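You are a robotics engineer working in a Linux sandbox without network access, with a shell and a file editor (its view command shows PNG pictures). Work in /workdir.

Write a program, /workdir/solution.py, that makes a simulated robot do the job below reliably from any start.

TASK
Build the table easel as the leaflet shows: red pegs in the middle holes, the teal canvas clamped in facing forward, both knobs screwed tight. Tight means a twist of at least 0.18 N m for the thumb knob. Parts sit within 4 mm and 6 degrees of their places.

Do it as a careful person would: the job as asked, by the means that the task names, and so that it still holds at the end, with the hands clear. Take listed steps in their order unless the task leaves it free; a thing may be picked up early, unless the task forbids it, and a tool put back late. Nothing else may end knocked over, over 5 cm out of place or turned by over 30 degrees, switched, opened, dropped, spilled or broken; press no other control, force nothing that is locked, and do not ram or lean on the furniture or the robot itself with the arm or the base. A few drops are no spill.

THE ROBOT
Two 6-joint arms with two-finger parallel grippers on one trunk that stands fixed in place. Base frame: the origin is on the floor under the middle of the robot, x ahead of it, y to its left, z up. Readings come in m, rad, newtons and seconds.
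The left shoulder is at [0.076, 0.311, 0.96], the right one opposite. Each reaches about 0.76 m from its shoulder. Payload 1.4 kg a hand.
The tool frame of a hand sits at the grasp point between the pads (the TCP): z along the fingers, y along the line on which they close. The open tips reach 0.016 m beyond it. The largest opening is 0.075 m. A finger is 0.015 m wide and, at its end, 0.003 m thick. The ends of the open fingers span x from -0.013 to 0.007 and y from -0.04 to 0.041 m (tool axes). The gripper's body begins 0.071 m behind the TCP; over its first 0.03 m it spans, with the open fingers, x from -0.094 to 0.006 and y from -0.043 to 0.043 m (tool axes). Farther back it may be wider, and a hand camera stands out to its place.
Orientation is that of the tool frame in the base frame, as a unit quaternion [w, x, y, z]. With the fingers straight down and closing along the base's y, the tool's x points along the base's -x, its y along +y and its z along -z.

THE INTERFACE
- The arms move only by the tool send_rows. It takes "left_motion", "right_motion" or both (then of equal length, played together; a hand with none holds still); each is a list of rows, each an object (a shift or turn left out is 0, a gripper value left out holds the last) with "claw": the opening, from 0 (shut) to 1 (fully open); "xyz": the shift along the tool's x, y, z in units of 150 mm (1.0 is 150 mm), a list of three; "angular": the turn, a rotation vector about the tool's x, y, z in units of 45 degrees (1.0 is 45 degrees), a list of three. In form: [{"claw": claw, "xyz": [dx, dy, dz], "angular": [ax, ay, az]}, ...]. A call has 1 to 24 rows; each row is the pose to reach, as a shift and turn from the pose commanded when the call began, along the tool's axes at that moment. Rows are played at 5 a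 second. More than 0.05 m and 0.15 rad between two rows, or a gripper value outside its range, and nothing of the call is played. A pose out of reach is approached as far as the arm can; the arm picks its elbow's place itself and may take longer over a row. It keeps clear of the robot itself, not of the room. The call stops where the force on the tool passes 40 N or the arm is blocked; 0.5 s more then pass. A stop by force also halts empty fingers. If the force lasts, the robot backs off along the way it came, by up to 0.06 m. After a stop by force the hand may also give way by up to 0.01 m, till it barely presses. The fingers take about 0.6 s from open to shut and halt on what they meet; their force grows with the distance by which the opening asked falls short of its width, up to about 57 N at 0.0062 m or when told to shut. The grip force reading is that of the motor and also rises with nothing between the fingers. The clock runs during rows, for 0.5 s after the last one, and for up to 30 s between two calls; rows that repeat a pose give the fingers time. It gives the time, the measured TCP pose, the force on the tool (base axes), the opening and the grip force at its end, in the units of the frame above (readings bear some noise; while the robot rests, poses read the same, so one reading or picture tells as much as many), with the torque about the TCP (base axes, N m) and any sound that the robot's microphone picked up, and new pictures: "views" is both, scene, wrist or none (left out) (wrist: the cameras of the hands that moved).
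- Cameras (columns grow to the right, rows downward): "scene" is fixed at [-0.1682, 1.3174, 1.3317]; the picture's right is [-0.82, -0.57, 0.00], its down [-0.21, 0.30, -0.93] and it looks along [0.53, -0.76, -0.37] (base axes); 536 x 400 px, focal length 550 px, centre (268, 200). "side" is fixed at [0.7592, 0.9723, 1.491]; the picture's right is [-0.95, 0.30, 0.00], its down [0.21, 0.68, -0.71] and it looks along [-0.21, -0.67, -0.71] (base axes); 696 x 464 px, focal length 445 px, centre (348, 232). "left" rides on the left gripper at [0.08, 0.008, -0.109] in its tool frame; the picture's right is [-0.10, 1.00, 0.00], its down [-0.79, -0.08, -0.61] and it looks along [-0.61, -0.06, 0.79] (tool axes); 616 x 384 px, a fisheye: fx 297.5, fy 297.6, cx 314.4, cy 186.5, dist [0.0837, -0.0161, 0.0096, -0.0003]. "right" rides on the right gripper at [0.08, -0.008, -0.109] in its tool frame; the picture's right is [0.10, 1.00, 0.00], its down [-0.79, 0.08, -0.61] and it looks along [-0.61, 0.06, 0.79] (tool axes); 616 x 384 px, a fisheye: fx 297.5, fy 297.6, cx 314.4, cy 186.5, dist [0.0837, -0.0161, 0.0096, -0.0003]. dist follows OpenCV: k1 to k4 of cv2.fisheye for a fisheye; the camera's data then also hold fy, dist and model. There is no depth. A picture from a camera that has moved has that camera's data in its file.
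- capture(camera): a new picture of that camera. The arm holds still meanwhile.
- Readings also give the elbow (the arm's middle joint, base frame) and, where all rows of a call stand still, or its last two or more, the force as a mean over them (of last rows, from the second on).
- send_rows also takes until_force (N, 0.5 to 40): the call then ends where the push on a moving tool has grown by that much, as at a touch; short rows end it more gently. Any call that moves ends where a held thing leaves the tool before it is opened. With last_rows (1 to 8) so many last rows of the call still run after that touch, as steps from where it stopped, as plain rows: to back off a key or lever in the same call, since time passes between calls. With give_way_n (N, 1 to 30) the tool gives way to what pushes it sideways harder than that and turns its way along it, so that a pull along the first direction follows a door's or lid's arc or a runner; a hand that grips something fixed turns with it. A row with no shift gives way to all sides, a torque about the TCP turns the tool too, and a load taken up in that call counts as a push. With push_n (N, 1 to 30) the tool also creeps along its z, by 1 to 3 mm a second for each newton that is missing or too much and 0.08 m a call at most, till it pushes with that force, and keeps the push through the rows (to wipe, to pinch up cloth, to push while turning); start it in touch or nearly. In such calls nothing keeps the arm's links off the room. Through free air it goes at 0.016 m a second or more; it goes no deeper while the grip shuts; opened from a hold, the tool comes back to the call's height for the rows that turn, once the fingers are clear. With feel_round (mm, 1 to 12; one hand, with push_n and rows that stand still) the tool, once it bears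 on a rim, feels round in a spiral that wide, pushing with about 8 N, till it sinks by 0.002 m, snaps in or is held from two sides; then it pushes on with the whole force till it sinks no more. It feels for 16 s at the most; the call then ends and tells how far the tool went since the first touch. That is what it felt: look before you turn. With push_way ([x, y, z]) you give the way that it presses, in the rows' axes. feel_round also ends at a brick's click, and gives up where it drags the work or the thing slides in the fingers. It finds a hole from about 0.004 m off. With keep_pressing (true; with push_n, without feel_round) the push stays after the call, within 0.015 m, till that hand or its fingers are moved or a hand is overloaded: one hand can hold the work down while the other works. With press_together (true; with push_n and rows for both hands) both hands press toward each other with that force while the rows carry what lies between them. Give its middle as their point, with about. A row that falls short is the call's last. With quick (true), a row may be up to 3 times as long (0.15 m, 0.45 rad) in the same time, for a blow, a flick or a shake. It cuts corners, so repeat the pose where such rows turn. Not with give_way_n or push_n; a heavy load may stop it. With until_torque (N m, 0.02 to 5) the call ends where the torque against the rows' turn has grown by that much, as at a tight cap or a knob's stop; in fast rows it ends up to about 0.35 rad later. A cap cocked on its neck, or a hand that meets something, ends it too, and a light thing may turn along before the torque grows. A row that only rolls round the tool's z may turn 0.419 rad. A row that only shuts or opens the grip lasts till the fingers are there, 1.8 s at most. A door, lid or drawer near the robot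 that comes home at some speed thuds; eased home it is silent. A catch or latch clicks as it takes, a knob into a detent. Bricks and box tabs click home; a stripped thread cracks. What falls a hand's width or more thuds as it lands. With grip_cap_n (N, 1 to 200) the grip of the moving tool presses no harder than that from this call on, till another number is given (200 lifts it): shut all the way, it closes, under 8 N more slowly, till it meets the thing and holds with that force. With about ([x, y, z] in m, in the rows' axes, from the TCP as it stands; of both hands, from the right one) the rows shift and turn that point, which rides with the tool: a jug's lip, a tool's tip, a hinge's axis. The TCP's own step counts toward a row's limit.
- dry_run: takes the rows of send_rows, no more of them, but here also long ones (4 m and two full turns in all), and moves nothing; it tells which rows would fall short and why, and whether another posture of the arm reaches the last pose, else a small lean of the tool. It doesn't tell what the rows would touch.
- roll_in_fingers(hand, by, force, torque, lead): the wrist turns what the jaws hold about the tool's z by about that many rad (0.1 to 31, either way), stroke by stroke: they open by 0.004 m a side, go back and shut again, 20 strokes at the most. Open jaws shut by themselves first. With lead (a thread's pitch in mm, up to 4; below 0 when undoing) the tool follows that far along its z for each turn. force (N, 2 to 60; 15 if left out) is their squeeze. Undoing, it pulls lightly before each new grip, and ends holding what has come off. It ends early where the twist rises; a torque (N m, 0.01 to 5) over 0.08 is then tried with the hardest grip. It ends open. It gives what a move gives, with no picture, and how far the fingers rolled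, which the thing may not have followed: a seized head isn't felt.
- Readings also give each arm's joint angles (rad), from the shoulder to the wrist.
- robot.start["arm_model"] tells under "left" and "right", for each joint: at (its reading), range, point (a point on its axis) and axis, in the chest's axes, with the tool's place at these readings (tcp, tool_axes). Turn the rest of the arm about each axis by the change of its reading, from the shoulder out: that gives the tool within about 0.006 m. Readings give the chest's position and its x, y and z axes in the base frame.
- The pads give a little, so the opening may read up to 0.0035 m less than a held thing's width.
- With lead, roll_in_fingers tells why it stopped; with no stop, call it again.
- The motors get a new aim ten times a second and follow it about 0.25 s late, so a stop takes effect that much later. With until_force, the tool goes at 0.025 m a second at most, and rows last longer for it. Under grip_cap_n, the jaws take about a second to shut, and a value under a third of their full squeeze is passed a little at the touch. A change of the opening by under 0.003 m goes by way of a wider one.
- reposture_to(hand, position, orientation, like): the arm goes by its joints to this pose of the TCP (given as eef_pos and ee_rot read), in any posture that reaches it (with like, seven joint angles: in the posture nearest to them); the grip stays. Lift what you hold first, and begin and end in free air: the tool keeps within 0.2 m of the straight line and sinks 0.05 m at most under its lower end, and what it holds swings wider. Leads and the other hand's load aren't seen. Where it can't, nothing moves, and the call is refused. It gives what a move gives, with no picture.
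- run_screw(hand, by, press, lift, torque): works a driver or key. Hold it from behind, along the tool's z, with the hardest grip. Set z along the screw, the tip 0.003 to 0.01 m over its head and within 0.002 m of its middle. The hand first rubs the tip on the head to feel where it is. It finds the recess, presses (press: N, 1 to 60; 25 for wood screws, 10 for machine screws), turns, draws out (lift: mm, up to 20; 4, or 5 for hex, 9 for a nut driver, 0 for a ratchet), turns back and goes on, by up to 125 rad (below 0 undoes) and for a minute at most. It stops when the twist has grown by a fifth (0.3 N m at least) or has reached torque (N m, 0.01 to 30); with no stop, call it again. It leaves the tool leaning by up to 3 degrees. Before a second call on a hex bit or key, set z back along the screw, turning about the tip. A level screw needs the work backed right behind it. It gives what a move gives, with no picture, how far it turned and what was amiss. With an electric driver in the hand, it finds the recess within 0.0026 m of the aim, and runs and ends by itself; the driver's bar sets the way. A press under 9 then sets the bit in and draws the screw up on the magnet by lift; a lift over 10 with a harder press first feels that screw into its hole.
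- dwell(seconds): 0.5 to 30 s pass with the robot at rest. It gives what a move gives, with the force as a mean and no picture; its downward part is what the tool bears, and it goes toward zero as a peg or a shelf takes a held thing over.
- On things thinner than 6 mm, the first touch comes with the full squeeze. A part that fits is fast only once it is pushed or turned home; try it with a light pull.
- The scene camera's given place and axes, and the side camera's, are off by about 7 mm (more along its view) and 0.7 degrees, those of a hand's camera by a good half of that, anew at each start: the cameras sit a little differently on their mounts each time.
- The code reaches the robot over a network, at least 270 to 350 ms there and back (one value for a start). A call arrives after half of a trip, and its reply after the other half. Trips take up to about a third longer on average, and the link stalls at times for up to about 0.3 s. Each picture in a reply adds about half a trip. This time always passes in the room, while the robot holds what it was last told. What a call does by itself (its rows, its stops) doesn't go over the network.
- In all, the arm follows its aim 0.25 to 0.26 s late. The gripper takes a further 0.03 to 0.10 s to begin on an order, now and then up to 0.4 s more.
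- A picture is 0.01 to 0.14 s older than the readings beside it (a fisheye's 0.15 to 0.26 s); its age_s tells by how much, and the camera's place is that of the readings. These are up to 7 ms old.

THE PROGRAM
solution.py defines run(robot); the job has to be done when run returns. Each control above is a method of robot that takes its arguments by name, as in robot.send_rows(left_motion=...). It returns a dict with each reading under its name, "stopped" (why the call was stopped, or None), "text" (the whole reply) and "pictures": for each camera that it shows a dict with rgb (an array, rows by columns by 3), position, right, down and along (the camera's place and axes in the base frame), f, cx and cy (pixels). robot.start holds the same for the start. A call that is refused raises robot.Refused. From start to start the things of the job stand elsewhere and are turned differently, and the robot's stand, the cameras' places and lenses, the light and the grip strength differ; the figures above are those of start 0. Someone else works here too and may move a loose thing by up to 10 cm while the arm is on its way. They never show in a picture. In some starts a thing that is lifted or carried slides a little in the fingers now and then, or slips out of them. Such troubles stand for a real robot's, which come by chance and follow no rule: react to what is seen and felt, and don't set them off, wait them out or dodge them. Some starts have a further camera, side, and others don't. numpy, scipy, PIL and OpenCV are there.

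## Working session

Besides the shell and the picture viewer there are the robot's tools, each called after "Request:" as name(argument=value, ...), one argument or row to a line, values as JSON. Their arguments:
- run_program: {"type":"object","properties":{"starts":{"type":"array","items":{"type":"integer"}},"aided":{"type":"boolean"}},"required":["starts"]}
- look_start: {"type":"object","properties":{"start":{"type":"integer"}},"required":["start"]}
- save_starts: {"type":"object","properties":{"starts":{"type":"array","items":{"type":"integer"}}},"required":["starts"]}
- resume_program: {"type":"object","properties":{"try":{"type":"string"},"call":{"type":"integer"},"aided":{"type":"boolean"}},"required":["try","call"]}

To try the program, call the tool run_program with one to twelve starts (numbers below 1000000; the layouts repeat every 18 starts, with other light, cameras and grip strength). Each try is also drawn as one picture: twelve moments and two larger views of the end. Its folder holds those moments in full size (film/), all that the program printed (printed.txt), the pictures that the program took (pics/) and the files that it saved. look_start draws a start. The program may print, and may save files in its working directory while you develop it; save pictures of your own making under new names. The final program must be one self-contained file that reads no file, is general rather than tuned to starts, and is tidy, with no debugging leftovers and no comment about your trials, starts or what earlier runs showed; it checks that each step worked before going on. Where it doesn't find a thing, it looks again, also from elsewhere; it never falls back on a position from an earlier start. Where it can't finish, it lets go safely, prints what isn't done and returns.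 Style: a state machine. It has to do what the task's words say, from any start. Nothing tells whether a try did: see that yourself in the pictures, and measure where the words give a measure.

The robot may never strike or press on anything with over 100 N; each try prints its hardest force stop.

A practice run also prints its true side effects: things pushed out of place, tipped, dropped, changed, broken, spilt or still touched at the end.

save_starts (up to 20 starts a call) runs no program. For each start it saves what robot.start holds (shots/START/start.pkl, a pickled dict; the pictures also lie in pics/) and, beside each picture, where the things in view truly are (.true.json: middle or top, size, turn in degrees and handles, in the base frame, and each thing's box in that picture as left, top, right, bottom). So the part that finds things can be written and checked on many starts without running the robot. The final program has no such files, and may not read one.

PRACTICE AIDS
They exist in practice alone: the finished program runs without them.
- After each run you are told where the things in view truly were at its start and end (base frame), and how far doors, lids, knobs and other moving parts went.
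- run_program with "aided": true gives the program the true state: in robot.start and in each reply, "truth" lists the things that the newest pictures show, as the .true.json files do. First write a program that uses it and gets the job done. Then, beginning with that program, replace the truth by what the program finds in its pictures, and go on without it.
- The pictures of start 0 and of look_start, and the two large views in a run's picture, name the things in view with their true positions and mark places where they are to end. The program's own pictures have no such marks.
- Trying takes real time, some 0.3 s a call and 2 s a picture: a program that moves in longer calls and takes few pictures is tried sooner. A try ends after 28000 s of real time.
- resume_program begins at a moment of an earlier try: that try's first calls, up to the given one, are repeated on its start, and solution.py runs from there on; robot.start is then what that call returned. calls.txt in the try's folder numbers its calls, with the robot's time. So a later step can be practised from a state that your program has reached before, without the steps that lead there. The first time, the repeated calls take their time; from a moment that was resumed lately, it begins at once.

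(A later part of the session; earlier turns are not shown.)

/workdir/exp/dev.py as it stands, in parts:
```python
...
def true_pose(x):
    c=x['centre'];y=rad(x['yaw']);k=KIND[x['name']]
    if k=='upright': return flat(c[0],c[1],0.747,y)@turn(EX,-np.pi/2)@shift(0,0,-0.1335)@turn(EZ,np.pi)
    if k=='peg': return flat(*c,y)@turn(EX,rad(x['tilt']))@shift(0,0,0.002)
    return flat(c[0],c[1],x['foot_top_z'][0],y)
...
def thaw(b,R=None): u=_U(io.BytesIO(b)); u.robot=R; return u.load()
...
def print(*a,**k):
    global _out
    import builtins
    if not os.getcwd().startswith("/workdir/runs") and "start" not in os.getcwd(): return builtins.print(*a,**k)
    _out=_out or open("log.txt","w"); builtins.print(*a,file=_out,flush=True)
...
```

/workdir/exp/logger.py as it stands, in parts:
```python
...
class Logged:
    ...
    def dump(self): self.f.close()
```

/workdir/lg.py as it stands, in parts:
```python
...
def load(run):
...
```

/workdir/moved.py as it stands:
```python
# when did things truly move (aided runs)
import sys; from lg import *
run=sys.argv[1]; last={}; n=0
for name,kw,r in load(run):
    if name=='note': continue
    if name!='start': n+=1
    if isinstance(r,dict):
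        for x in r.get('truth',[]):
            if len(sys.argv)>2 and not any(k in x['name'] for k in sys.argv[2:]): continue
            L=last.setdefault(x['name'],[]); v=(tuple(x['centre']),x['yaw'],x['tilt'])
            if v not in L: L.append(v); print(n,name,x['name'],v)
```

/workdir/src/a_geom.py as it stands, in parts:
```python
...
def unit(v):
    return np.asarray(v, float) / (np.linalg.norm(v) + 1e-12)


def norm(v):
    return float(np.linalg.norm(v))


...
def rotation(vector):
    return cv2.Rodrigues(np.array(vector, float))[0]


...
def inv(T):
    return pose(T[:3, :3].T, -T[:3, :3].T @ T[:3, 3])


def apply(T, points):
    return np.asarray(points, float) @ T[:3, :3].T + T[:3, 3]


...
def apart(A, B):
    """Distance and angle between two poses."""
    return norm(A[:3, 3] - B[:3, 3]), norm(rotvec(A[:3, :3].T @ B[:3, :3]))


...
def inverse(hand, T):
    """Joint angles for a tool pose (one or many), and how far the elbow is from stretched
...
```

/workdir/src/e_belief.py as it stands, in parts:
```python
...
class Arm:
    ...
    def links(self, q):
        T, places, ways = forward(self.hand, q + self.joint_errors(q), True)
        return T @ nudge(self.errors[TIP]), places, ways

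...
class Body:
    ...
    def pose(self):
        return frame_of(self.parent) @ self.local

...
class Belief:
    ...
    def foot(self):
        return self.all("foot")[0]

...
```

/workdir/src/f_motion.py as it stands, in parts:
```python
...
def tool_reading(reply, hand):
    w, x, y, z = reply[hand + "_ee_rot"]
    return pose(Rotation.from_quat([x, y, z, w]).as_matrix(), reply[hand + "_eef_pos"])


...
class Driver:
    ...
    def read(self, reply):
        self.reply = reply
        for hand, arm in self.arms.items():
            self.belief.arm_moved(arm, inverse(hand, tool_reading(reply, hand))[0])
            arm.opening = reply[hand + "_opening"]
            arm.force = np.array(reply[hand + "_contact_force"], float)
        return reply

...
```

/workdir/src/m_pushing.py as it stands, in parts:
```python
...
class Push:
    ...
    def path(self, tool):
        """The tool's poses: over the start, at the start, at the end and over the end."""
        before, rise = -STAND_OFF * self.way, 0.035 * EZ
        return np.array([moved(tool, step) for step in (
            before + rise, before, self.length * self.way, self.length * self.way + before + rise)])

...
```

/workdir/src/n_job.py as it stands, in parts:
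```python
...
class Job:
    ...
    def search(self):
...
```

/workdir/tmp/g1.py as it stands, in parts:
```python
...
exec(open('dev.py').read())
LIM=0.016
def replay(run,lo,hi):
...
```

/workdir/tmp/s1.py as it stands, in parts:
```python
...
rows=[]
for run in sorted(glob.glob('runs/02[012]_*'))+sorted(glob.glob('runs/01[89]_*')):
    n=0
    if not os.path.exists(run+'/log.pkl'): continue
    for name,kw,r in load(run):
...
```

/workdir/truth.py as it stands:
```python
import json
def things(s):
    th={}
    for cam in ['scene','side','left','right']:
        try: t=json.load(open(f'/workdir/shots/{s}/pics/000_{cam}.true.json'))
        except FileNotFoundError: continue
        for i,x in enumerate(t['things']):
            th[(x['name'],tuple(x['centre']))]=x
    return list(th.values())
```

```bash
cd /workdir; export OMP_NUM_THREADS=1 OPENBLAS_NUM_THREADS=1; sed -i 's/^LIM=0.016/LIM=float(os.environ.get("LIM",0.016))/' tmp/g1.py; LIM=0.04 python3 tmp/g1.py 119:555:555 124:254:254 122:772:774 128:454:454 123:1198:1198| cut -c1-430; python3 moved.py runs/022_start119 foot | awk '$1>500 && $1<600'; grep -n "^55[3-7]\|^ *55[3-7]" runs/022_start119/calls.txt | cut -c1-200; python3 - <<'E'
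exec(open('dev.py').read())
n=0
for name,kw,r in load('runs/022_start119'):
    if name in('note','start'): continue
    n+=1
    if n in (553,555): print(r['text'][:1500]); print(r['left_joint angles'])
E
```

```text
-- 119:555:555
555 left 11 op 56 [420.6 218.7 770.2] q [-0.15, 0.45, 2.52, -0.6, -0.23, -0.31] F [-0.8  0.   1.5] ['jaws-foot 8.1', 'jaws-ledge 10.7', 'jaws-upright 11.8', 'jaws-clamp 28.2', 'jaws-canvas 25.5', 'jaws-peg 15.9', 'jaws-table 14.9', 'palm-foot 23.0', 'palm-ledge 16.2', 'palm-upright 10.5', 'palm-clamp 22.1', 'palm-canvas 23.5', 'palm-peg 23.5', 'cam-foot 38.9', 'cam-table 27.6', 'link-ledge 33.3', 'link-upright 19.6', 'link-cla
-- 124:254:254
254 right 11 op 40 [ 281.  -123.5  757.9] q [0.42, 0.37, 2.68, -0.42, 0.63, 0.75] F [ 0.6 -1.8  3.2] ['jaws-peg 12.0', 'jaws-table 2.7', 'cam-table 21.4'] stopped in row 7 (right hand): the force on the tool passed its limit at 40 N (the readings are from after the stop); the commande
-- 122:772:774
772 right 22 op 75 [ 723.2 -188.7  859.9] q [0.32, 1.33, 0.71, 0.11, -0.65, 1.15] F [-2.2 -1.3 -0.1] [] None
774 right 24 op 75 [ 672.5 -318.9  785.5] q [0.15, 1.3, 0.93, 0.19, -0.72, 0.84] F [ 0.6 -2.1 -2.1] ['jaws-table 3.2'] stopped in row 7 (right hand): the force on the tool passed its limit at 40 N (the readings are from after the stop); the commande
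-- 128:454:454
454 left 11 op 54 [517.9  50.7 777. ] q [-0.51, 0.99, 1.19, 0.66, 0.18, 0.48] F [-2.4  0.8  3.9] ['jaws-foot 11.0', 'jaws-upright 12.1', 'jaws-canvas 29.2', 'jaws-peg 2.6', 'jaws-table 20.3', 'palm-upright 16.9', 'palm-canvas 33.8', 'palm-peg 13.9'] None
-- 123:1198:1198
1198 left 15 op 56 [458.7 194.6 778.3] q [-0.11, 0.53, 2.25, -0.32, -0.62, -0.75] F [-2.  -1.6  2.9] ['jaws-foot -5.3', 'jaws-ledge 4.3', 'jaws-upright 6.3', 'jaws-clamp 17.2', 'jaws-canvas 17.2', 'jaws-peg 9.9', 'jaws-cup 18.8', 'jaws-table 21.5', 'palm-foot 24.3', 'palm-ledge 10.2', 'palm-upright 7.9', 'palm-clamp 10.4', 'palm-canvas 16.7', 'palm-peg 26.9', 'palm-cup 18.2', 'cam-ledge 34.7', 'cam-table 31.9', 'link-upright 1
537 send_rows easel foot ((0.504, 0.252, 0.769), -174.0, 0)
538 send_rows easel foot ((0.5, 0.262, 0.769), 176.0, 0)
539 send_rows easel foot ((0.495, 0.264, 0.769), 165.0, 0)
540 send_rows easel foot ((0.491, 0.262, 0.769), 156.0, 0)
541 send_rows easel foot ((0.49, 0.265, 0.77), 150.0, 0)
542 send_rows easel foot ((0.49, 0.265, 0.769), 150.0, 0)
553:553 1496.5 s send_rows
554:554 1496.9 s capture
555:555 1500.6 s send_rows
556:556 1502.9 s send_rows
557:557 1505.2 s send_rows
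time_s: 1496.5
left_eef_pos: [0.4131, 0.2238, 0.7752]
left_ee_rot: [0.36, 0.253, 0.895, -0.077]
left_contact_force: [0.5, 0.2, 0.3]
left_wrist_torque: [0.0, 0.01, -0.02]
left_opening: 0.0561
left_grasp_force: 0.0
left_joint angles: [0.145, 0.375, 0.0, 2.527, -0.487, 1.34, -0.318]
left_elbow: [0.1749, 0.2819, 1.2056]
right_eef_pos: [0.2373, -0.5726, 1.0971]
right_ee_rot: [0.238, 0.459, 0.846, -0.129]
right_contact_force: [-0.6, -0.5, -0.6]
right_wrist_torque: [0.02, -0.03, 0.01]
right_opening: 0.075
right_grasp_force: 0.0
right_joint angles: [-0.993, -0.051, 0.0, 1.449, 1.196, 1.571, 0.002]
right_elbow: [0.0616, -0.3061, 1.2236]
left joints allow a turn about the tool's z of: [1.745, -2.443]
chest position: [-0.0, -0.0001, 0.9601]
chest axes: [[1.0, 0.0, 0.0], [0.0, 1.0, 0.0], [0.0, 0.0, 1.0]]
[0.145, 0.375, 0.0, 2.527, -0.487, 1.34, -0.318]
time_s: 1500.6
left_eef_pos: [0.4238, 0.22, 0.7656]
left_ee_rot: [0.38, 0.251, 0.887, -0.076]
left_contact_force: [-0.8, 0.0, 1.5]
left_wrist_torque: [-0.01, -0.13, 0.02]
left_opening: 0.0561
left_grasp_force: 0.1
left_joint angles: [0.15, 0.45, 0.0, 2.52, -0.599, 1.344, -0.309]
left_elbow: [0.193, 0.2803, 1.1965]
right_eef_pos: [0.2372, -0.5726, 1.0974]
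right_ee_rot: [0.238, 0.459, 0.846, -0.129]
right_contact_force: [0.1, 0.2, -0.5]
right_wrist_torque: [-0.02, -0.02, 0.02]
right_opening: 0.075
right_grasp_force: 0.2
right_joint angles: [-0.993, -0.051, 0.0, 1.447, 1.196, 1.571, 0.002]
right_elbow: [0.0616, -0.3061, 1.2236]
left joints allow a turn about the tool's z of: [1.745, -2.443]
the left forearm leant on something, up to 6 N
chest position: [-0.0001, -0.0001, 0.9601]
chest axes: [[1.0, 0.0, 0.0001], [0.0, 1.0, 0.0], [-0.0001, 0.0, 1.0]]
[0.15, 0.45, 0.0, 2.52, -0.599, 1.344, -0.309]
```

```bash
cd /workdir; export OMP_NUM_THREADS=1 OPENBLAS_NUM_THREADS=1; cat > tmp/s2.py <<'E'
exec(open('dev.py').read())
import collections
C=collections.Counter(); ex=[]
for run in sorted(glob.glob('runs/02[012]_*'))+sorted(glob.glob('runs/01[789]_*')):
    n=0
    if not os.path.exists(run+'/log.pkl'): continue
    for name,kw,r in load(run):
        if name in('note','start'): continue
        n+=1
        if isinstance(r,dict) and 'text' in r:
            for l in r['text'].split('\n'):
                if re.match(r'(time_s|left_|right_|chest|.* joints allow)',l): continue
                k=re.sub(r'[-\d.]+','#',l)[:110]; C[k]+=1
                if 'lean' in l or 'struck' in l or 'thud' in l: ex.append((run[5:],n,l[:100]))
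for k,v in C.most_common(30): print(v,k)
for e in ex[:90]: print(*e)
pickle.dump(ex,open('tmp/leans.pkl','wb'))
E
python3 tmp/s2.py 2>&1 | cut -c1-200
```

```text
5953 taken
1300 stops so far: #, the hardest at # N
95 stops so far: #
34 stopped in row # (left hand): the torque grew by the amount asked; the commanded pose is now the measured one
33 the left forearm leant on something, up to # N
25 right hand out of reach, approached as far as the arm can: row # (row #: joint # at its end (# is at the shoul
24 right hand out of reach, approached as far as the arm can: row # (row #: the arm would meet the robot's body; 
11 left hand out of reach, approached as far as the arm can: row # (row #: joint # at its end (# is at the should
10 left hand out of reach, approached as far as the arm can: row # (row #: the arm would meet the other arm; shor
9 left hand out of reach, approached as far as the arm can: row # (row #: the arm would meet the robot's body; s
8 left hand out of reach, approached as far as the arm can: row # (row #: the arm is stretched; short by # m and
4 right hand out of reach, approached as far as the arm can: row # (row #: the arm would meet the other arm; sho
4 stopped in row # (right hand): the force on the tool passed its limit at # N (the readings are from after the 
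4 the right forearm leant on something, up to # N
4 hardest press of base, trunk or arm so far: # N
3 stopped in row # (left hand): the force on the tool passed its limit at # N (the readings are from after the s
2 stopped in row # (left hand): the arm was blocked; the commanded pose is now the measured one
2 heard: thud
1 left hand out of reach, approached as far as the arm can: row # (row #: the arm can't take that pose from this
1 right hand out of reach, approached as far as the arm can: row # (row #: joint #, # at its end (# is at the sh
1 stopped in row # (left hand): the held thing left the tool; the commanded pose is now the measured one
1 stopped in row # (left hand): the arm was blocked (hand on something outside); the commanded pose is now the m
021_start115 475 the left forearm leant on something, up to 15 N
021_start115 519 the left forearm leant on something, up to 9 N
021_start117 416 the left forearm leant on something, up to 4 N
021_start117 495 the left forearm leant on something, up to 8 N
021_start117 497 the left forearm leant on something, up to 5 N
021_start117 509 the left forearm leant on something, up to 4 N
022_start119 541 the left forearm leant on something, up to 14 N
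022_start119 542 the left forearm leant on something, up to 12 N
022_start119 543 the left forearm leant on something, up to 11 N
022_start119 555 the left forearm leant on something, up to 6 N
022_start119 556 the left forearm leant on something, up to 5 N
022_start119 557 the left forearm leant on something, up to 5 N
022_start123 1181 the left forearm leant on something, up to 15 N
022_start123 1182 the left forearm leant on something, up to 28 N
022_start123 1183 the left forearm leant on something, up to 24 N
022_start123 1184 the left forearm leant on something, up to 17 N
022_start123 1185 the left forearm leant on something, up to 5 N
022_start123 1194 the left forearm leant on something, up to 14 N
022_start123 1196 the left forearm leant on something, up to 22 N
022_start123 1198 the left forearm leant on something, up to 26 N
022_start123 1199 the left forearm leant on something, up to 17 N
022_start123 1200 the left forearm leant on something, up to 16 N
022_start123 1201 the left forearm leant on something, up to 14 N
022_start123 1202 the left forearm leant on something, up to 14 N
022_start124 1058 the left forearm leant on something, up to 14 N
022_start124 1059 the left forearm leant on something, up to 24 N
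022_start124 1060 the left forearm leant on something, up to 30 N
022_start124 1061 the left forearm leant on something, up to 24 N
022_start124 1062 the left forearm leant on something, up to 23 N
022_start124 1063 the left forearm leant on something, up to 10 N
022_start124 1065 the left forearm leant on something, up to 5 N
022_start125 1241 the right forearm leant on something, up to 12 N
022_start125 1242 the right forearm leant on something, up to 43 N
022_start125 1243 the right forearm leant on something, up to 40 N
022_start125 1244 the right forearm leant on something, up to 26 N
022_start126 314 the left forearm leant on something, up to 4 N
022_start126 315 the left forearm leant on something, up to 5 N
022_start129 453 heard: thud
018_start26 439 heard: thud
```

```bash
cd /workdir; export OMP_NUM_THREADS=1 OPENBLAS_NUM_THREADS=1; cat > tmp/s3.py <<'E'
exec(open('dev.py').read())
np.set_printoptions(precision=0,suppress=True,linewidth=200)
for run in ['runs/021_start115','runs/021_start117']+['runs/022_start%d'%s for s in (119,123,124,125,126)]:
    n=0;B=None;F=None
    for name,kw,r in load(run):
        if name=='note':
            if kw['what']=='state': st=r[1]
            continue
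        if name=='start': continue
        n+=1
        if not isinstance(r,dict): continue
        for x in r.get('truth',[]):
            if x['name']=='easel foot': F=x
        if 'leant' in r.get('text',''):
            B=thaw(st); h='left' if 'left forearm' in r['text'] else 'right'; a=B.arms[h]; a.q=inverse(h,tool_reading(r,h))[0]
            if B.foot.parent is None and name=='send_rows':
                T0=true_pose(F); 
                if apart(T0,B.foot.pose)[0]>0.01 or apart(T0,B.foot.pose)[1]>0.05: B.foot.local=T0
            T,places,ways=a.links(a.q)
            y=ways[2]; d=unit(places[3]-places[2]); ang=np.arctan2(0.06,0.245); x=rotation(y*ang)@d; z=np.cross(x,y)
            Fr=pose(np.column_stack([x,y,z]),places[2])
            best=[]
            for b in B.bodies:
                P=apply(b.pose,b.shape.points); 
                seg=np.vstack([np.linspace(places[2],places[3],30),np.linspace(places[3],places[4],10)])
                D=np.linalg.norm(P[:,None]-seg,axis=2).min(1); k=D.argmin(); best.append((D[k],b.kind,apply(inv(Fr),P[k])*1e3))
            best.sort(key=lambda t:t[0]); print(run[5:],n,'wrist',apply(inv(Fr),places[3:5]).ravel()*1e3,[(round(d*1e3),k,p) for d,k,p in best[:2]],re.search(r'up to \d+',r['text'])[0])
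E
python3 tmp/s3.py 2>&1 | cut -c1-200
```

```text
021_start115 475 wrist [245.  -0.  60. 260.   0. -12.] [(259, 'ledge', array([ 312., -194., -176.])), (265, 'upright', array([ 242., -253.,  -88.]))] up to 15
021_start115 519 wrist [245.  -0.  60. 315.  -0.  83.] [(98, 'upright', array([323., -15., 180.])), (100, 'ledge', array([394.,  43., 127.]))] up to 9
021_start117 416 wrist [245.   0.  60. 314.   0.  86.] [(99, 'upright', array([326., -19., 183.])), (138, 'foot', array([450.,  12.,  63.]))] up to 4
021_start117 495 wrist [245.  -0.  60. 315.  -0.  85.] [(99, 'upright', array([336.,  -7., 181.])), (118, 'ledge', array([415., -60., 101.]))] up to 8
021_start117 497 wrist [245.   0.  60. 314.   0.  87.] [(103, 'ledge', array([388., -64., 119.])), (104, 'upright', array([326., -15., 189.]))] up to 5
021_start117 509 wrist [245.   0.  60. 313.   0.  89.] [(105, 'upright', array([330., -27., 189.])), (118, 'ledge', array([406., -72., 104.]))] up to 4
022_start119 541 wrist [245.  -0.  60. 308.  -0.  99.] [(78, 'clamp', array([286.,  28., 169.])), (89, 'upright', array([308.,  37., 180.]))] up to 14
022_start119 542 wrist [245.   0.  60. 308.   0.  99.] [(78, 'clamp', array([286.,  29., 168.])), (89, 'upright', array([308.,  37., 179.]))] up to 12
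022_start119 543 wrist [245.  -0.  60. 308.  -0.  99.] [(78, 'clamp', array([287.,  30., 168.])), (89, 'upright', array([307.,  38., 179.]))] up to 11
022_start119 555 wrist [245.  -0.  60. 305.  -0. 103.] [(78, 'clamp', array([290.,  15., 177.])), (89, 'upright', array([309.,  23., 189.]))] up to 6
022_start119 556 wrist [245.   0.  60. 306.   0. 103.] [(78, 'clamp', array([289.,  17., 177.])), (90, 'upright', array([309.,  24., 189.]))] up to 5
022_start119 557 wrist [245.   0.  60. 305.   0. 103.] [(79, 'clamp', array([289.,  17., 178.])), (90, 'upright', array([308.,  24., 189.]))] up to 5
022_start123 1181 wrist [245.   0.  60. 310.   0.  96.] [(88, 'clamp', array([300.,  10., 182.])), (97, 'ledge', array([386.,  56., 118.]))] up to 15
022_start123 1182 wrist [245.   0.  60. 313.   0.  89.] [(86, 'clamp', array([311.,   6., 175.])), (98, 'upright', array([327.,   9., 186.]))] up to 28
022_start123 1183 wrist [245.   0.  60. 313.   0.  88.] [(88, 'clamp', array([312.,   8., 176.])), (100, 'upright', array([326.,  10., 187.]))] up to 24
022_start123 1184 wrist [245.   0.  60. 313.   0.  89.] [(88, 'clamp', array([312.,  11., 176.])), (100, 'upright', array([326.,  13., 187.]))] up to 17
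022_start123 1185 wrist [245.   0.  60. 318.   0.  71.] [(91, 'clamp', array([359.,  13., 151.])), (97, 'rail', array([316.,   6., 168.]))] up to 5
022_start123 1194 wrist [245.   0.  60. 315.   0.  84.] [(82, 'rail', array([326., -12., 164.])), (85, 'clamp', array([373.,  -6., 145.]))] up to 14
022_start123 1196 wrist [245.   0.  60. 313.   0.  90.] [(90, 'clamp', array([360.,  -3., 166.])), (92, 'rail', array([311.,  -8., 182.]))] up to 22
022_start123 1198 wrist [245.   0.  60. 316.   0.  79.] [(92, 'clamp', array([329., -14., 170.])), (110, 'upright', array([342., -18., 185.]))] up to 26
022_start123 1199 wrist [245.   0.  60. 317.   0.  79.] [(92, 'clamp', array([328., -14., 170.])), (110, 'upright', array([342., -17., 184.]))] up to 17
022_start123 1200 wrist [245.  -0.  60. 316.   0.  79.] [(92, 'clamp', array([327., -14., 170.])), (110, 'upright', array([342., -17., 185.]))] up to 16
022_start123 1201 wrist [245.   0.  60. 317.   0.  79.] [(92, 'clamp', array([328., -13., 170.])), (110, 'upright', array([341., -17., 185.]))] up to 14
022_start123 1202 wrist [245.   0.  60. 318.   0.  75.] [(112, 'clamp', array([343., -41., 176.])), (124, 'rail', array([293., -45., 188.]))] up to 14
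022_start124 1058 wrist [245.   0.  60. 299.   0. 110.] [(92, 'clamp', array([269., -13., 197.])), (100, 'ledge', array([367., -60., 152.]))] up to 14
022_start124 1059 wrist [245.   0.  60. 302.   0. 107.] [(92, 'clamp', array([279.,  -4., 196.])), (103, 'canvas', array([288., -31., 204.]))] up to 24
022_start124 1060 wrist [245.  -0.  60. 304.  -0. 105.] [(95, 'clamp', array([285.,   5., 197.])), (105, 'canvas', array([292., -20., 207.]))] up to 30
022_start124 1061 wrist [245.   0.  60. 304.   0. 105.] [(95, 'clamp', array([284.,   4., 198.])), (106, 'canvas', array([291., -21., 208.]))] up to 24
022_start124 1062 wrist [245.   0.  60. 303.   0. 106.] [(92, 'clamp', array([277.,  -6., 193.])), (105, 'upright', array([288., -14., 208.]))] up to 23
022_start124 1063 wrist [245.  -0.  60. 312.  -0.  92.] [(87, 'clamp', array([323.,  -5., 178.])), (102, 'rail', array([275.,  -1., 186.]))] up to 10
022_start124 1065 wrist [245.   0.  60. 318.  -0.  50.] [(214, 'knob', array([ 264., -213.,   37.])), (219, 'rail', array([ 281., -217.,   31.]))] up to 5
022_start125 1241 wrist [245.   0.  60. 309.   0.  22.] [(84, 'clamp', array([359., -49.,  69.])), (91, 'canvas', array([377., -28.,  76.]))] up to 12
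022_start125 1242 wrist [245.  -0.  60. 282.  -0.  -4.] [(76, 'rail', array([298., -56.,  69.])), (77, 'clamp', array([338., -53.,  -4.]))] up to 43
022_start125 1243 wrist [245.   0.  60. 283.   0.  -3.] [(75, 'rail', array([299., -55.,  71.])), (77, 'clamp', array([340., -52.,  -1.]))] up to 40
022_start125 1244 wrist [245.   0.  60. 284.  -0.  -3.] [(77, 'clamp', array([334., -58.,   5.])), (78, 'rail', array([292., -61.,  76.]))] up to 26
022_start126 314 wrist [245.   0.  60. 315.  -0.  85.] [(100, 'upright', array([328.,   6., 184.])), (139, 'foot', array([451.,  18.,  66.]))] up to 4
022_start126 315 wrist [245.  -0.  60. 318.   0.  71.] [(99, 'upright', array([337.,  27., 165.])), (138, 'foot', array([451.,  19.,  37.]))] up to 5
```

```bash
cd /workdir; export OMP_NUM_THREADS=1 OPENBLAS_NUM_THREADS=1; cat > tmp/s4.py <<'E'
exec(open('dev.py').read())
np.set_printoptions(precision=2,suppress=True,linewidth=200)
for run in sorted(glob.glob('runs/02[12]_*')):
    n=0; L=open(run+'/log.txt').read(); S=[(int(c),s) for s,c in re.findall(r'== (\w+ \w+) \d+ call (\d+)',L)]
    for name,kw,r in load(run):
        if name in('note','start'): continue
        n+=1
        if isinstance(r,dict) and 'out of reach' in r.get('text',''):
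            l=[l for l in r['text'].split('\n') if 'out of reach' in l][0]; h=l.split()[0]
            print(run[9:],n,[s for c,s in S if c<n][-1],h,inverse(h,tool_reading(r,h))[0],np.array(r[h+'_eef_pos']),l.split('can: ')[1][:130])
E
python3 tmp/s4.py 2>&1 | cut -c1-250 | head -70
```

```text
start119 983 FIT cup right [ 0.58  0.89  1.36 -0.13  0.47  0.46] [0.56 0.09 0.86] row 3 (row 3: the arm would meet the other arm; short by 0.006 m and 0.017 rad)
start119 984 FIT cup right [ 0.58  0.89  1.36 -0.13  0.47  0.46] [0.56 0.09 0.86] row 1 (row 1: the arm would meet the other arm; short by 0.016 m and 0.035 rad)
start119 985 FIT cup right [ 0.58  0.89  1.36 -0.13  0.47  0.46] [0.56 0.09 0.86] row 1 (row 1: the arm would meet the other arm; short by 0.018 m and 0.052 rad)
start120 599 CHECK clamp left [-1.13  0.33  1.43  1.12  1.19  0.54] [0.35 0.04 1.06] row 16 (row 16: the arm would meet the other arm; short by 0.014 m and 0.087 rad)
start120 601 CHECK clamp right [ 0.43  0.96  1.52 -0.96  1.2   0.93] [0.55 0.08 0.94] row 1 (row 1: the arm would meet the other arm; short by 0.004 m and 0.07 rad)
start120 603 CHECK clamp right [ 0.38  0.98  1.7  -1.17  1.27  2.04] [0.53 0.04 0.94] row 9 (row 9: joint 6 at its end (1 is at the shoulder); short by 0.005 m and 0.14 rad)
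start120 604 CHECK clamp right [ 0.33  0.98  1.76 -1.51  1.27  1.7 ] [0.53 0.01 0.96] row 2 (row 2: joint 4 at its end (1 is at the shoulder); short by 0.038 m and 0.122 rad)
start120 613 CHECK canvas left [-0.6   0.03  2.98 -1.53  0.19 -0.3 ] [0.38 0.14 0.97] row 10 (row 10: joint 4 at its end (1 is at the shoulder); short by 0.015 m and 0.105 rad)
start120 615 CHECK canvas right [ 0.33  1.01  1.74 -1.52  1.24  1.68] [0.54 0.01 0.96] row 1 (row 1: joint 4 at its end (1 is at the shoulder); short by 0.023 m and 0.105 rad)
start120 618 CHECK canvas left [-0.25 -0.66  3.05 -0.77 -0.64  1.04] [0.27 0.11 1.  ] row 19 (row 19: joint 3 at its end (1 is at the shoulder); short by 0.011 m and 0.087 rad)
start120 619 CHECK canvas left [-0.23 -0.64  3.05 -0.8  -0.66  1.06] [0.27 0.11 1.  ] row 1 (row 1: joint 3 at its end (1 is at the shoulder); short by 0.011 m and 0.105 rad)
start120 624 RECOVER canvas left [-0.25 -0.65  3.05 -0.8  -0.65  1.06] [0.27 0.11 1.  ] row 1 (row 1: joint 3 at its end (1 is at the shoulder); short by 0.039 m and 0.122 rad)
start120 625 CHECK canvas left [-0.25 -0.62  3.05 -0.82 -0.65  1.06] [0.27 0.11 1.  ] row 1 (row 1: joint 3 at its end (1 is at the shoulder); short by 0.034 m and 0.017 rad)
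start120 627 CHECK canvas right [ 0.45  0.96  1.83 -1.51  0.98  1.58] [0.52 0.05 0.96] row 4 (row 4: joint 4 at its end (1 is at the shoulder); short by 0.009 m and 0.07 rad)
start120 628 CHECK canvas right [ 0.46  0.96  1.83 -1.52  0.96  1.33] [0.53 0.06 0.96] row 3 (row 3: joint 4 at its end (1 is at the shoulder); short by 0.004 m and 0.105 rad)
start120 631 RECOVER canvas left [-0.1  -0.65  2.68 -0.54 -0.63  2.05] [0.33 0.14 1.15] row 7 (row 7: joint 6 at its end (1 is at the shoulder); short by 0.008 m and 0.07 rad)
start120 632 CHECK canvas left [-0.1  -0.65  2.68 -0.54 -0.63  2.05] [0.33 0.14 1.15] row 1 (row 1: joint 6 at its end (1 is at the shoulder); short by 0.017 m and 0.122 rad)
start120 635 CHECK canvas right [ 0.46  0.97  1.82 -1.53  0.97  1.41] [0.53 0.05 0.95] row 1 (row 1: joint 4 at its end (1 is at the shoulder); short by 0.005 m and 0.052 rad)
start120 636 CHECK canvas right [ 0.49  0.97  1.84 -1.52  0.91  1.26] [0.52 0.06 0.95] row 2 (row 2: joint 4 at its end (1 is at the shoulder); short by 0.005 m and 0.07 rad)
start120 638 CHECK canvas left [ 0.18 -0.45  2.41 -0.44 -0.81  2.05] [0.39 0.21 1.19] row 8 (row 8: joint 6 at its end (1 is at the shoulder); short by 0.026 m and 0.157 rad)
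start120 641 CHECK canvas right [ 0.54  0.74  1.98 -1.03  0.89  2.05] [0.49 0.08 0.95] row 5 (row 5: joint 6 at its end (1 is at the shoulder); short by 0.01 m and 0.157 rad)
start120 642 CHECK canvas right [ 0.57  0.77  1.92 -1.    0.88  2.05] [0.49 0.1  0.95] row 1 (row 1: joint 6 at its end (1 is at the shoulder); short by 0.011 m and 0.07 rad)
start120 644 CHECK clamp left [-0.   -0.62  2.52 -0.46 -0.57  2.05] [0.37 0.18 1.2 ] row 7 (row 7: joint 6 at its end (1 is at the shoulder); short by 0.019 m and 0.122 rad)
start120 645 CHECK clamp left [ 0.03 -0.58  2.52 -0.46 -0.62  2.05] [0.37 0.18 1.19] row 1 (row 1: joint 6 at its end (1 is at the shoulder); short by 0.025 m and 0.105 rad)
start120 647 CHECK clamp right [ 0.57  0.71  2.08 -1.1   0.83  2.05] [0.47 0.08 0.95] row 2 (row 2: joint 6 at its end (1 is at the shoulder); short by 0.037 m and 0.122 rad)
start120 649 FETCH rail right [ 0.57  0.71  2.08 -1.16  0.82  2.05] [0.47 0.08 0.96] row 1 (row 1: joint 6 at its end (1 is at the shoulder); short by 0.004 m and 0.087 rad)
start120 650 FETCH rail right [ 0.36  0.47  2.29 -1.51  0.79  1.18] [ 0.5  -0.04  1.04] row 6 (row 6: joint 4 at its end (1 is at the shoulder); short by 0.019 m and 0.087 rad)
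start120 651 FETCH rail left [-0.89  0.86  0.36  0.35  0.61  0.37] [ 0.53 -0.15  1.23] row 22 (row 22: the arm is stretched; short by 0.038 m and 0.087 rad)
start120 654 FETCH rail left [-0.89  0.93  0.24  0.42  0.61  0.38] [ 0.54 -0.15  1.23] row 1 (row 1: the arm is stretched; short by 0.006 m and 0.017 rad)
start120 656 FETCH rail left [-0.92  0.43  1.44 -0.1   0.57  0.46] [ 0.48 -0.13  1.1 ] row 5 (row 5: the arm would meet the other arm; short by 0.028 m and 0.052 rad)
start120 660 RECOVER rail left [-1.09  0.49  0.3  -0.29  0.92 -0.1 ] [0.36 0.01 1.54] row 12 (row 12: the arm is stretched; short by 0.04 m and 0.087 rad)
start120 661 FETCH rail right [ 0.18  0.78  1.89 -0.85  1.41  2.03] [ 0.54 -0.06  0.94] row 5 (row 5: joint 6 at its end (1 is at the shoulder); short by 0.019 m and 0.105 rad)
start120 663 FETCH rail left [-1.28  0.5   0.24 -0.79  0.89 -0.57] [0.28 0.06 1.58] row 3 (row 3: the arm can't take that pose from this posture; short by 0.031 m and 0.07 rad)
start120 672 FETCH rail left [-1.34  0.48  0.24 -0.44  0.83  0.1 ] [ 0.26 -0.02  1.59] row 13 (row 13: the arm is stretched; short by 0.018 m and 0.035 rad)
start120 674 FETCH rail left [-1.35  0.46  0.31 -0.5   0.83  0.07] [ 0.26 -0.03  1.58] row 3 (row 3: the arm is stretched; short by 0.011 m and 0.035 rad)
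start120 676 FETCH rail left [-1.26  0.85  0.36  0.42  0.17  1.16] [ 0.25 -0.34  1.25] row 11 (row 11: the arm is stretched; short by 0.019 m and 0.052 rad)
start120 677 FETCH rail left [-1.26  0.9   0.25  0.48  0.17  1.16] [ 0.25 -0.34  1.24] row 3 (row 3: the arm is stretched; short by 0.004 m and 0.035 rad)
start120 678 FETCH rail left [-1.26  0.88  0.3   0.46  0.17  1.17] [ 0.25 -0.34  1.24] row 1 (row 1: the arm is stretched; short by 0.003 m and 0.017 rad)
start120 680 RECOVER rail left [-1.69 -0.03  1.75 -0.85  0.6   0.72] [ 0.07 -0.16  1.37] row 7 (row 7: the arm would meet the robot's body; short by 0.038 m and 0.087 rad)
start120 683 FETCH rail left [-1.69 -0.03  1.75 -0.86  0.6   0.72] [ 0.07 -0.16  1.37] row 1 (row 1: the arm would meet the robot's body; short by 0.046 m and 0.105 rad)
start120 684 FETCH rail left [-1.59  0.28  1.59 -0.65  0.54  0.82] [ 0.11 -0.27  1.25] row 5 (row 5: the arm would meet the other arm; short by 0.017 m and 0.035 rad)
start120 686 FETCH rail left [-1.59  0.28  1.59 -0.65  0.54  0.82] [ 0.11 -0.27  1.25] row 1 (row 1: the arm would meet the other arm; short by 0.005 m and 0.017 rad)
start120 688 FETCH rail left [-1.59  0.28  1.59 -0.65  0.55  0.81] [ 0.11 -0.27  1.25] row 1 (row 1: the arm would meet the other arm; short by 0.044 m and 0.122 rad)
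start120 689 FETCH rail left [-1.59  0.28  1.59 -0.65  0.55  0.81] [ 0.11 -0.27  1.25] row 1 (row 1: the arm would meet the other arm; short by 0.006 m and 0.035 rad)
start120 690 FETCH rail left [-1.59  0.28  1.58 -0.65  0.55  0.81] [ 0.11 -0.27  1.25] row 1 (row 1: the arm would meet the other arm; short by 0.007 m and 0.035 rad)
start120 692 RECOVER rail left [-1.66  0.23  1.76 -0.89  0.6   0.75] [ 0.08 -0.25  1.25] row 2 (row 2: the arm would meet the robot's body; short by 0.046 m and 0.122 rad)
start120 695 FETCH rail left [-1.67  0.23  1.76 -0.9   0.6   0.74] [ 0.08 -0.25  1.25] row 1 (row 1: the arm would meet the robot's body; short by 0.026 m and 0.07 rad)
start120 697 FETCH rail left [-1.67  0.23  1.76 -0.88  0.61  0.76] [ 0.08 -0.25  1.25] row 2 (row 2: the arm would meet the robot's body; short by 0.015 m and 0.052 rad)
start120 699 FETCH rail left [-1.62  0.31  1.76 -0.79  0.46  0.88] [ 0.07 -0.28  1.19] row 2 (row 2: the arm would meet the other arm; short by 0.021 m and 0.052 rad)
start120 700 FETCH rail left [-1.62  0.31  1.76 -0.79  0.46  0.88] [ 0.07 -0.28  1.19] row 1 (row 1: the arm would meet the other arm; short by 0.008 m and 0.035 rad)
start120 701 FETCH rail left [-1.62  0.31  1.76 -0.79  0.46  0.88] [ 0.07 -0.28  1.19] row 1 (row 1: the arm would meet the other arm; short by 0.008 m and 0.035 rad)
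start122 659 SEARCH ledge right [ 1.05  0.74  0.33  1.5  -0.49  0.81] [0.39 0.05 1.14] row 13 (row 13: joint 4 at its end (1 is at the shoulder); short by 0.009 m and 0.017 rad)
start122 662 SEARCH ledge right [ 1.04  0.76  0.3   1.53 -0.49  0.81] [0.39 0.05 1.13] row 1 (row 1: joint 4 at its end (1 is at the shoulder); short by 0.034 m and 0.052 rad)
start122 663 SEARCH ledge right [ 1.02  0.78  0.24  1.56 -0.49  0.8 ] [0.39 0.04 1.14] row 1 (row 1: joint 4 at its end (1 is at the shoulder); short by 0.025 m and 0.105 rad)
start122 668 SEARCH ledge right [ 1.48 -0.68  2.    1.52 -0.23  1.52] [ 0.15 -0.17  1.07] row 10 (row 10: joint 4 at its end (1 is at the shoulder); short by 0.027 m and 0.105 rad)
start122 669 SEARCH ledge right [ 1.42 -0.71  2.06  1.52 -0.23  1.58] [ 0.16 -0.18  1.06] row 2 (row 2: joint 4 at its end (1 is at the shoulder); short by 0.024 m and 0.07 rad)
start122 671 SEARCH ledge right [ 1.38 -0.74  2.07  1.52 -0.22  1.65] [ 0.16 -0.18  1.06] row 1 (row 1: joint 4 at its end (1 is at the shoulder); short by 0.019 m and 0.105 rad)
start122 676 SEARCH ledge right [ 2.11 -0.41  1.96  1.24 -0.2   0.74] [ 0.01 -0.09  1.04] row 16 (row 16: the arm would meet the robot's body; short by 0.008 m and 0.035 rad)
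start122 677 SEARCH ledge right [ 2.11 -0.41  1.96  1.24 -0.2   0.74] [ 0.01 -0.09  1.04] row 1 (row 1: the arm would meet the robot's body; short by 0.032 m and 0.122 rad)
start122 687 SEARCH ledge right [-1.41  0.31  2.37  0.76  0.57  0.08] [ 0.17 -0.44  0.83] row 3 (row 3: the arm would meet the robot's body; short by 0.015 m and 0.087 rad)
start122 688 SEARCH ledge right [-0.62  0.83  0.95  1.52  0.01  0.6 ] [ 0.37 -0.55  0.92] row 12 (row 12: joint 4 at its end (1 is at the shoulder); short by 0.01 m and 0.035 rad)
start122 690 SEARCH ledge right [-0.74  0.13  2.56  0.59  0.57 -0.42] [ 0.24 -0.32  0.83] row 10 (row 10: the arm would meet the robot's body; short by 0.026 m and 0.122 rad)
start122 691 SEARCH ledge right [-0.74  0.13  2.56  0.59  0.57 -0.42] [ 0.24 -0.32  0.83] row 1 (row 1: the arm would meet the robot's body; short by 0.023 m and 0.122 rad)
start122 697 SEARCH ledge right [ 0.27  0.41  2.98 -1.19  0.88 -2.05] [ 0.27 -0.09  0.88] row 6 (row 6: joint 6 at its end (1 is at the shoulder); short by 0.038 m and 0.105 rad)
start122 700 SEARCH ledge right [ 0.26  0.42  2.99 -1.21  0.88 -2.06] [ 0.27 -0.09  0.88] row 1 (row 1: joint 6 at its end (1 is at the shoulder); short by 0.026 m and 0.122 rad)
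start122 701 SEARCH ledge right [-0.19  0.32  2.82 -0.03  0.98 -0.98] [ 0.23 -0.17  0.83] row 3 (row 3: the arm would meet the robot's body; short by 0.022 m and 0.052 rad)
start122 706 SEARCH ledge right [ 0.18  0.17  3.03 -1.05  1.17 -2.05] [ 0.23 -0.1   0.93] row 3 (row 3: joint 3, 6 at its end (1 is at the shoulder); short by 0.022 m and 0.07 rad)
start122 709 SEARCH ledge right [ 0.3   0.8   2.5  -1.5   1.28 -1.69] [ 0.3  -0.04  0.88] row 8 (row 8: joint 4 at its end (1 is at the shoulder); short by 0.017 m and 0.175 rad)
start122 714 SEARCH ledge right [ 0.11  0.6   2.66 -0.11  1.39 -0.73] [ 0.21 -0.11  0.85] row 4 (row 4: the arm would meet the robot's body; short by 0.042 m and 0.122 rad)
start122 715 SEARCH ledge right [ 0.11  0.6   2.66 -0.1   1.38 -0.74] [ 0.21 -0.11  0.85] row 1 (row 1: the arm would meet the robot's body; short by 0.031 m and 0.087 rad)
```

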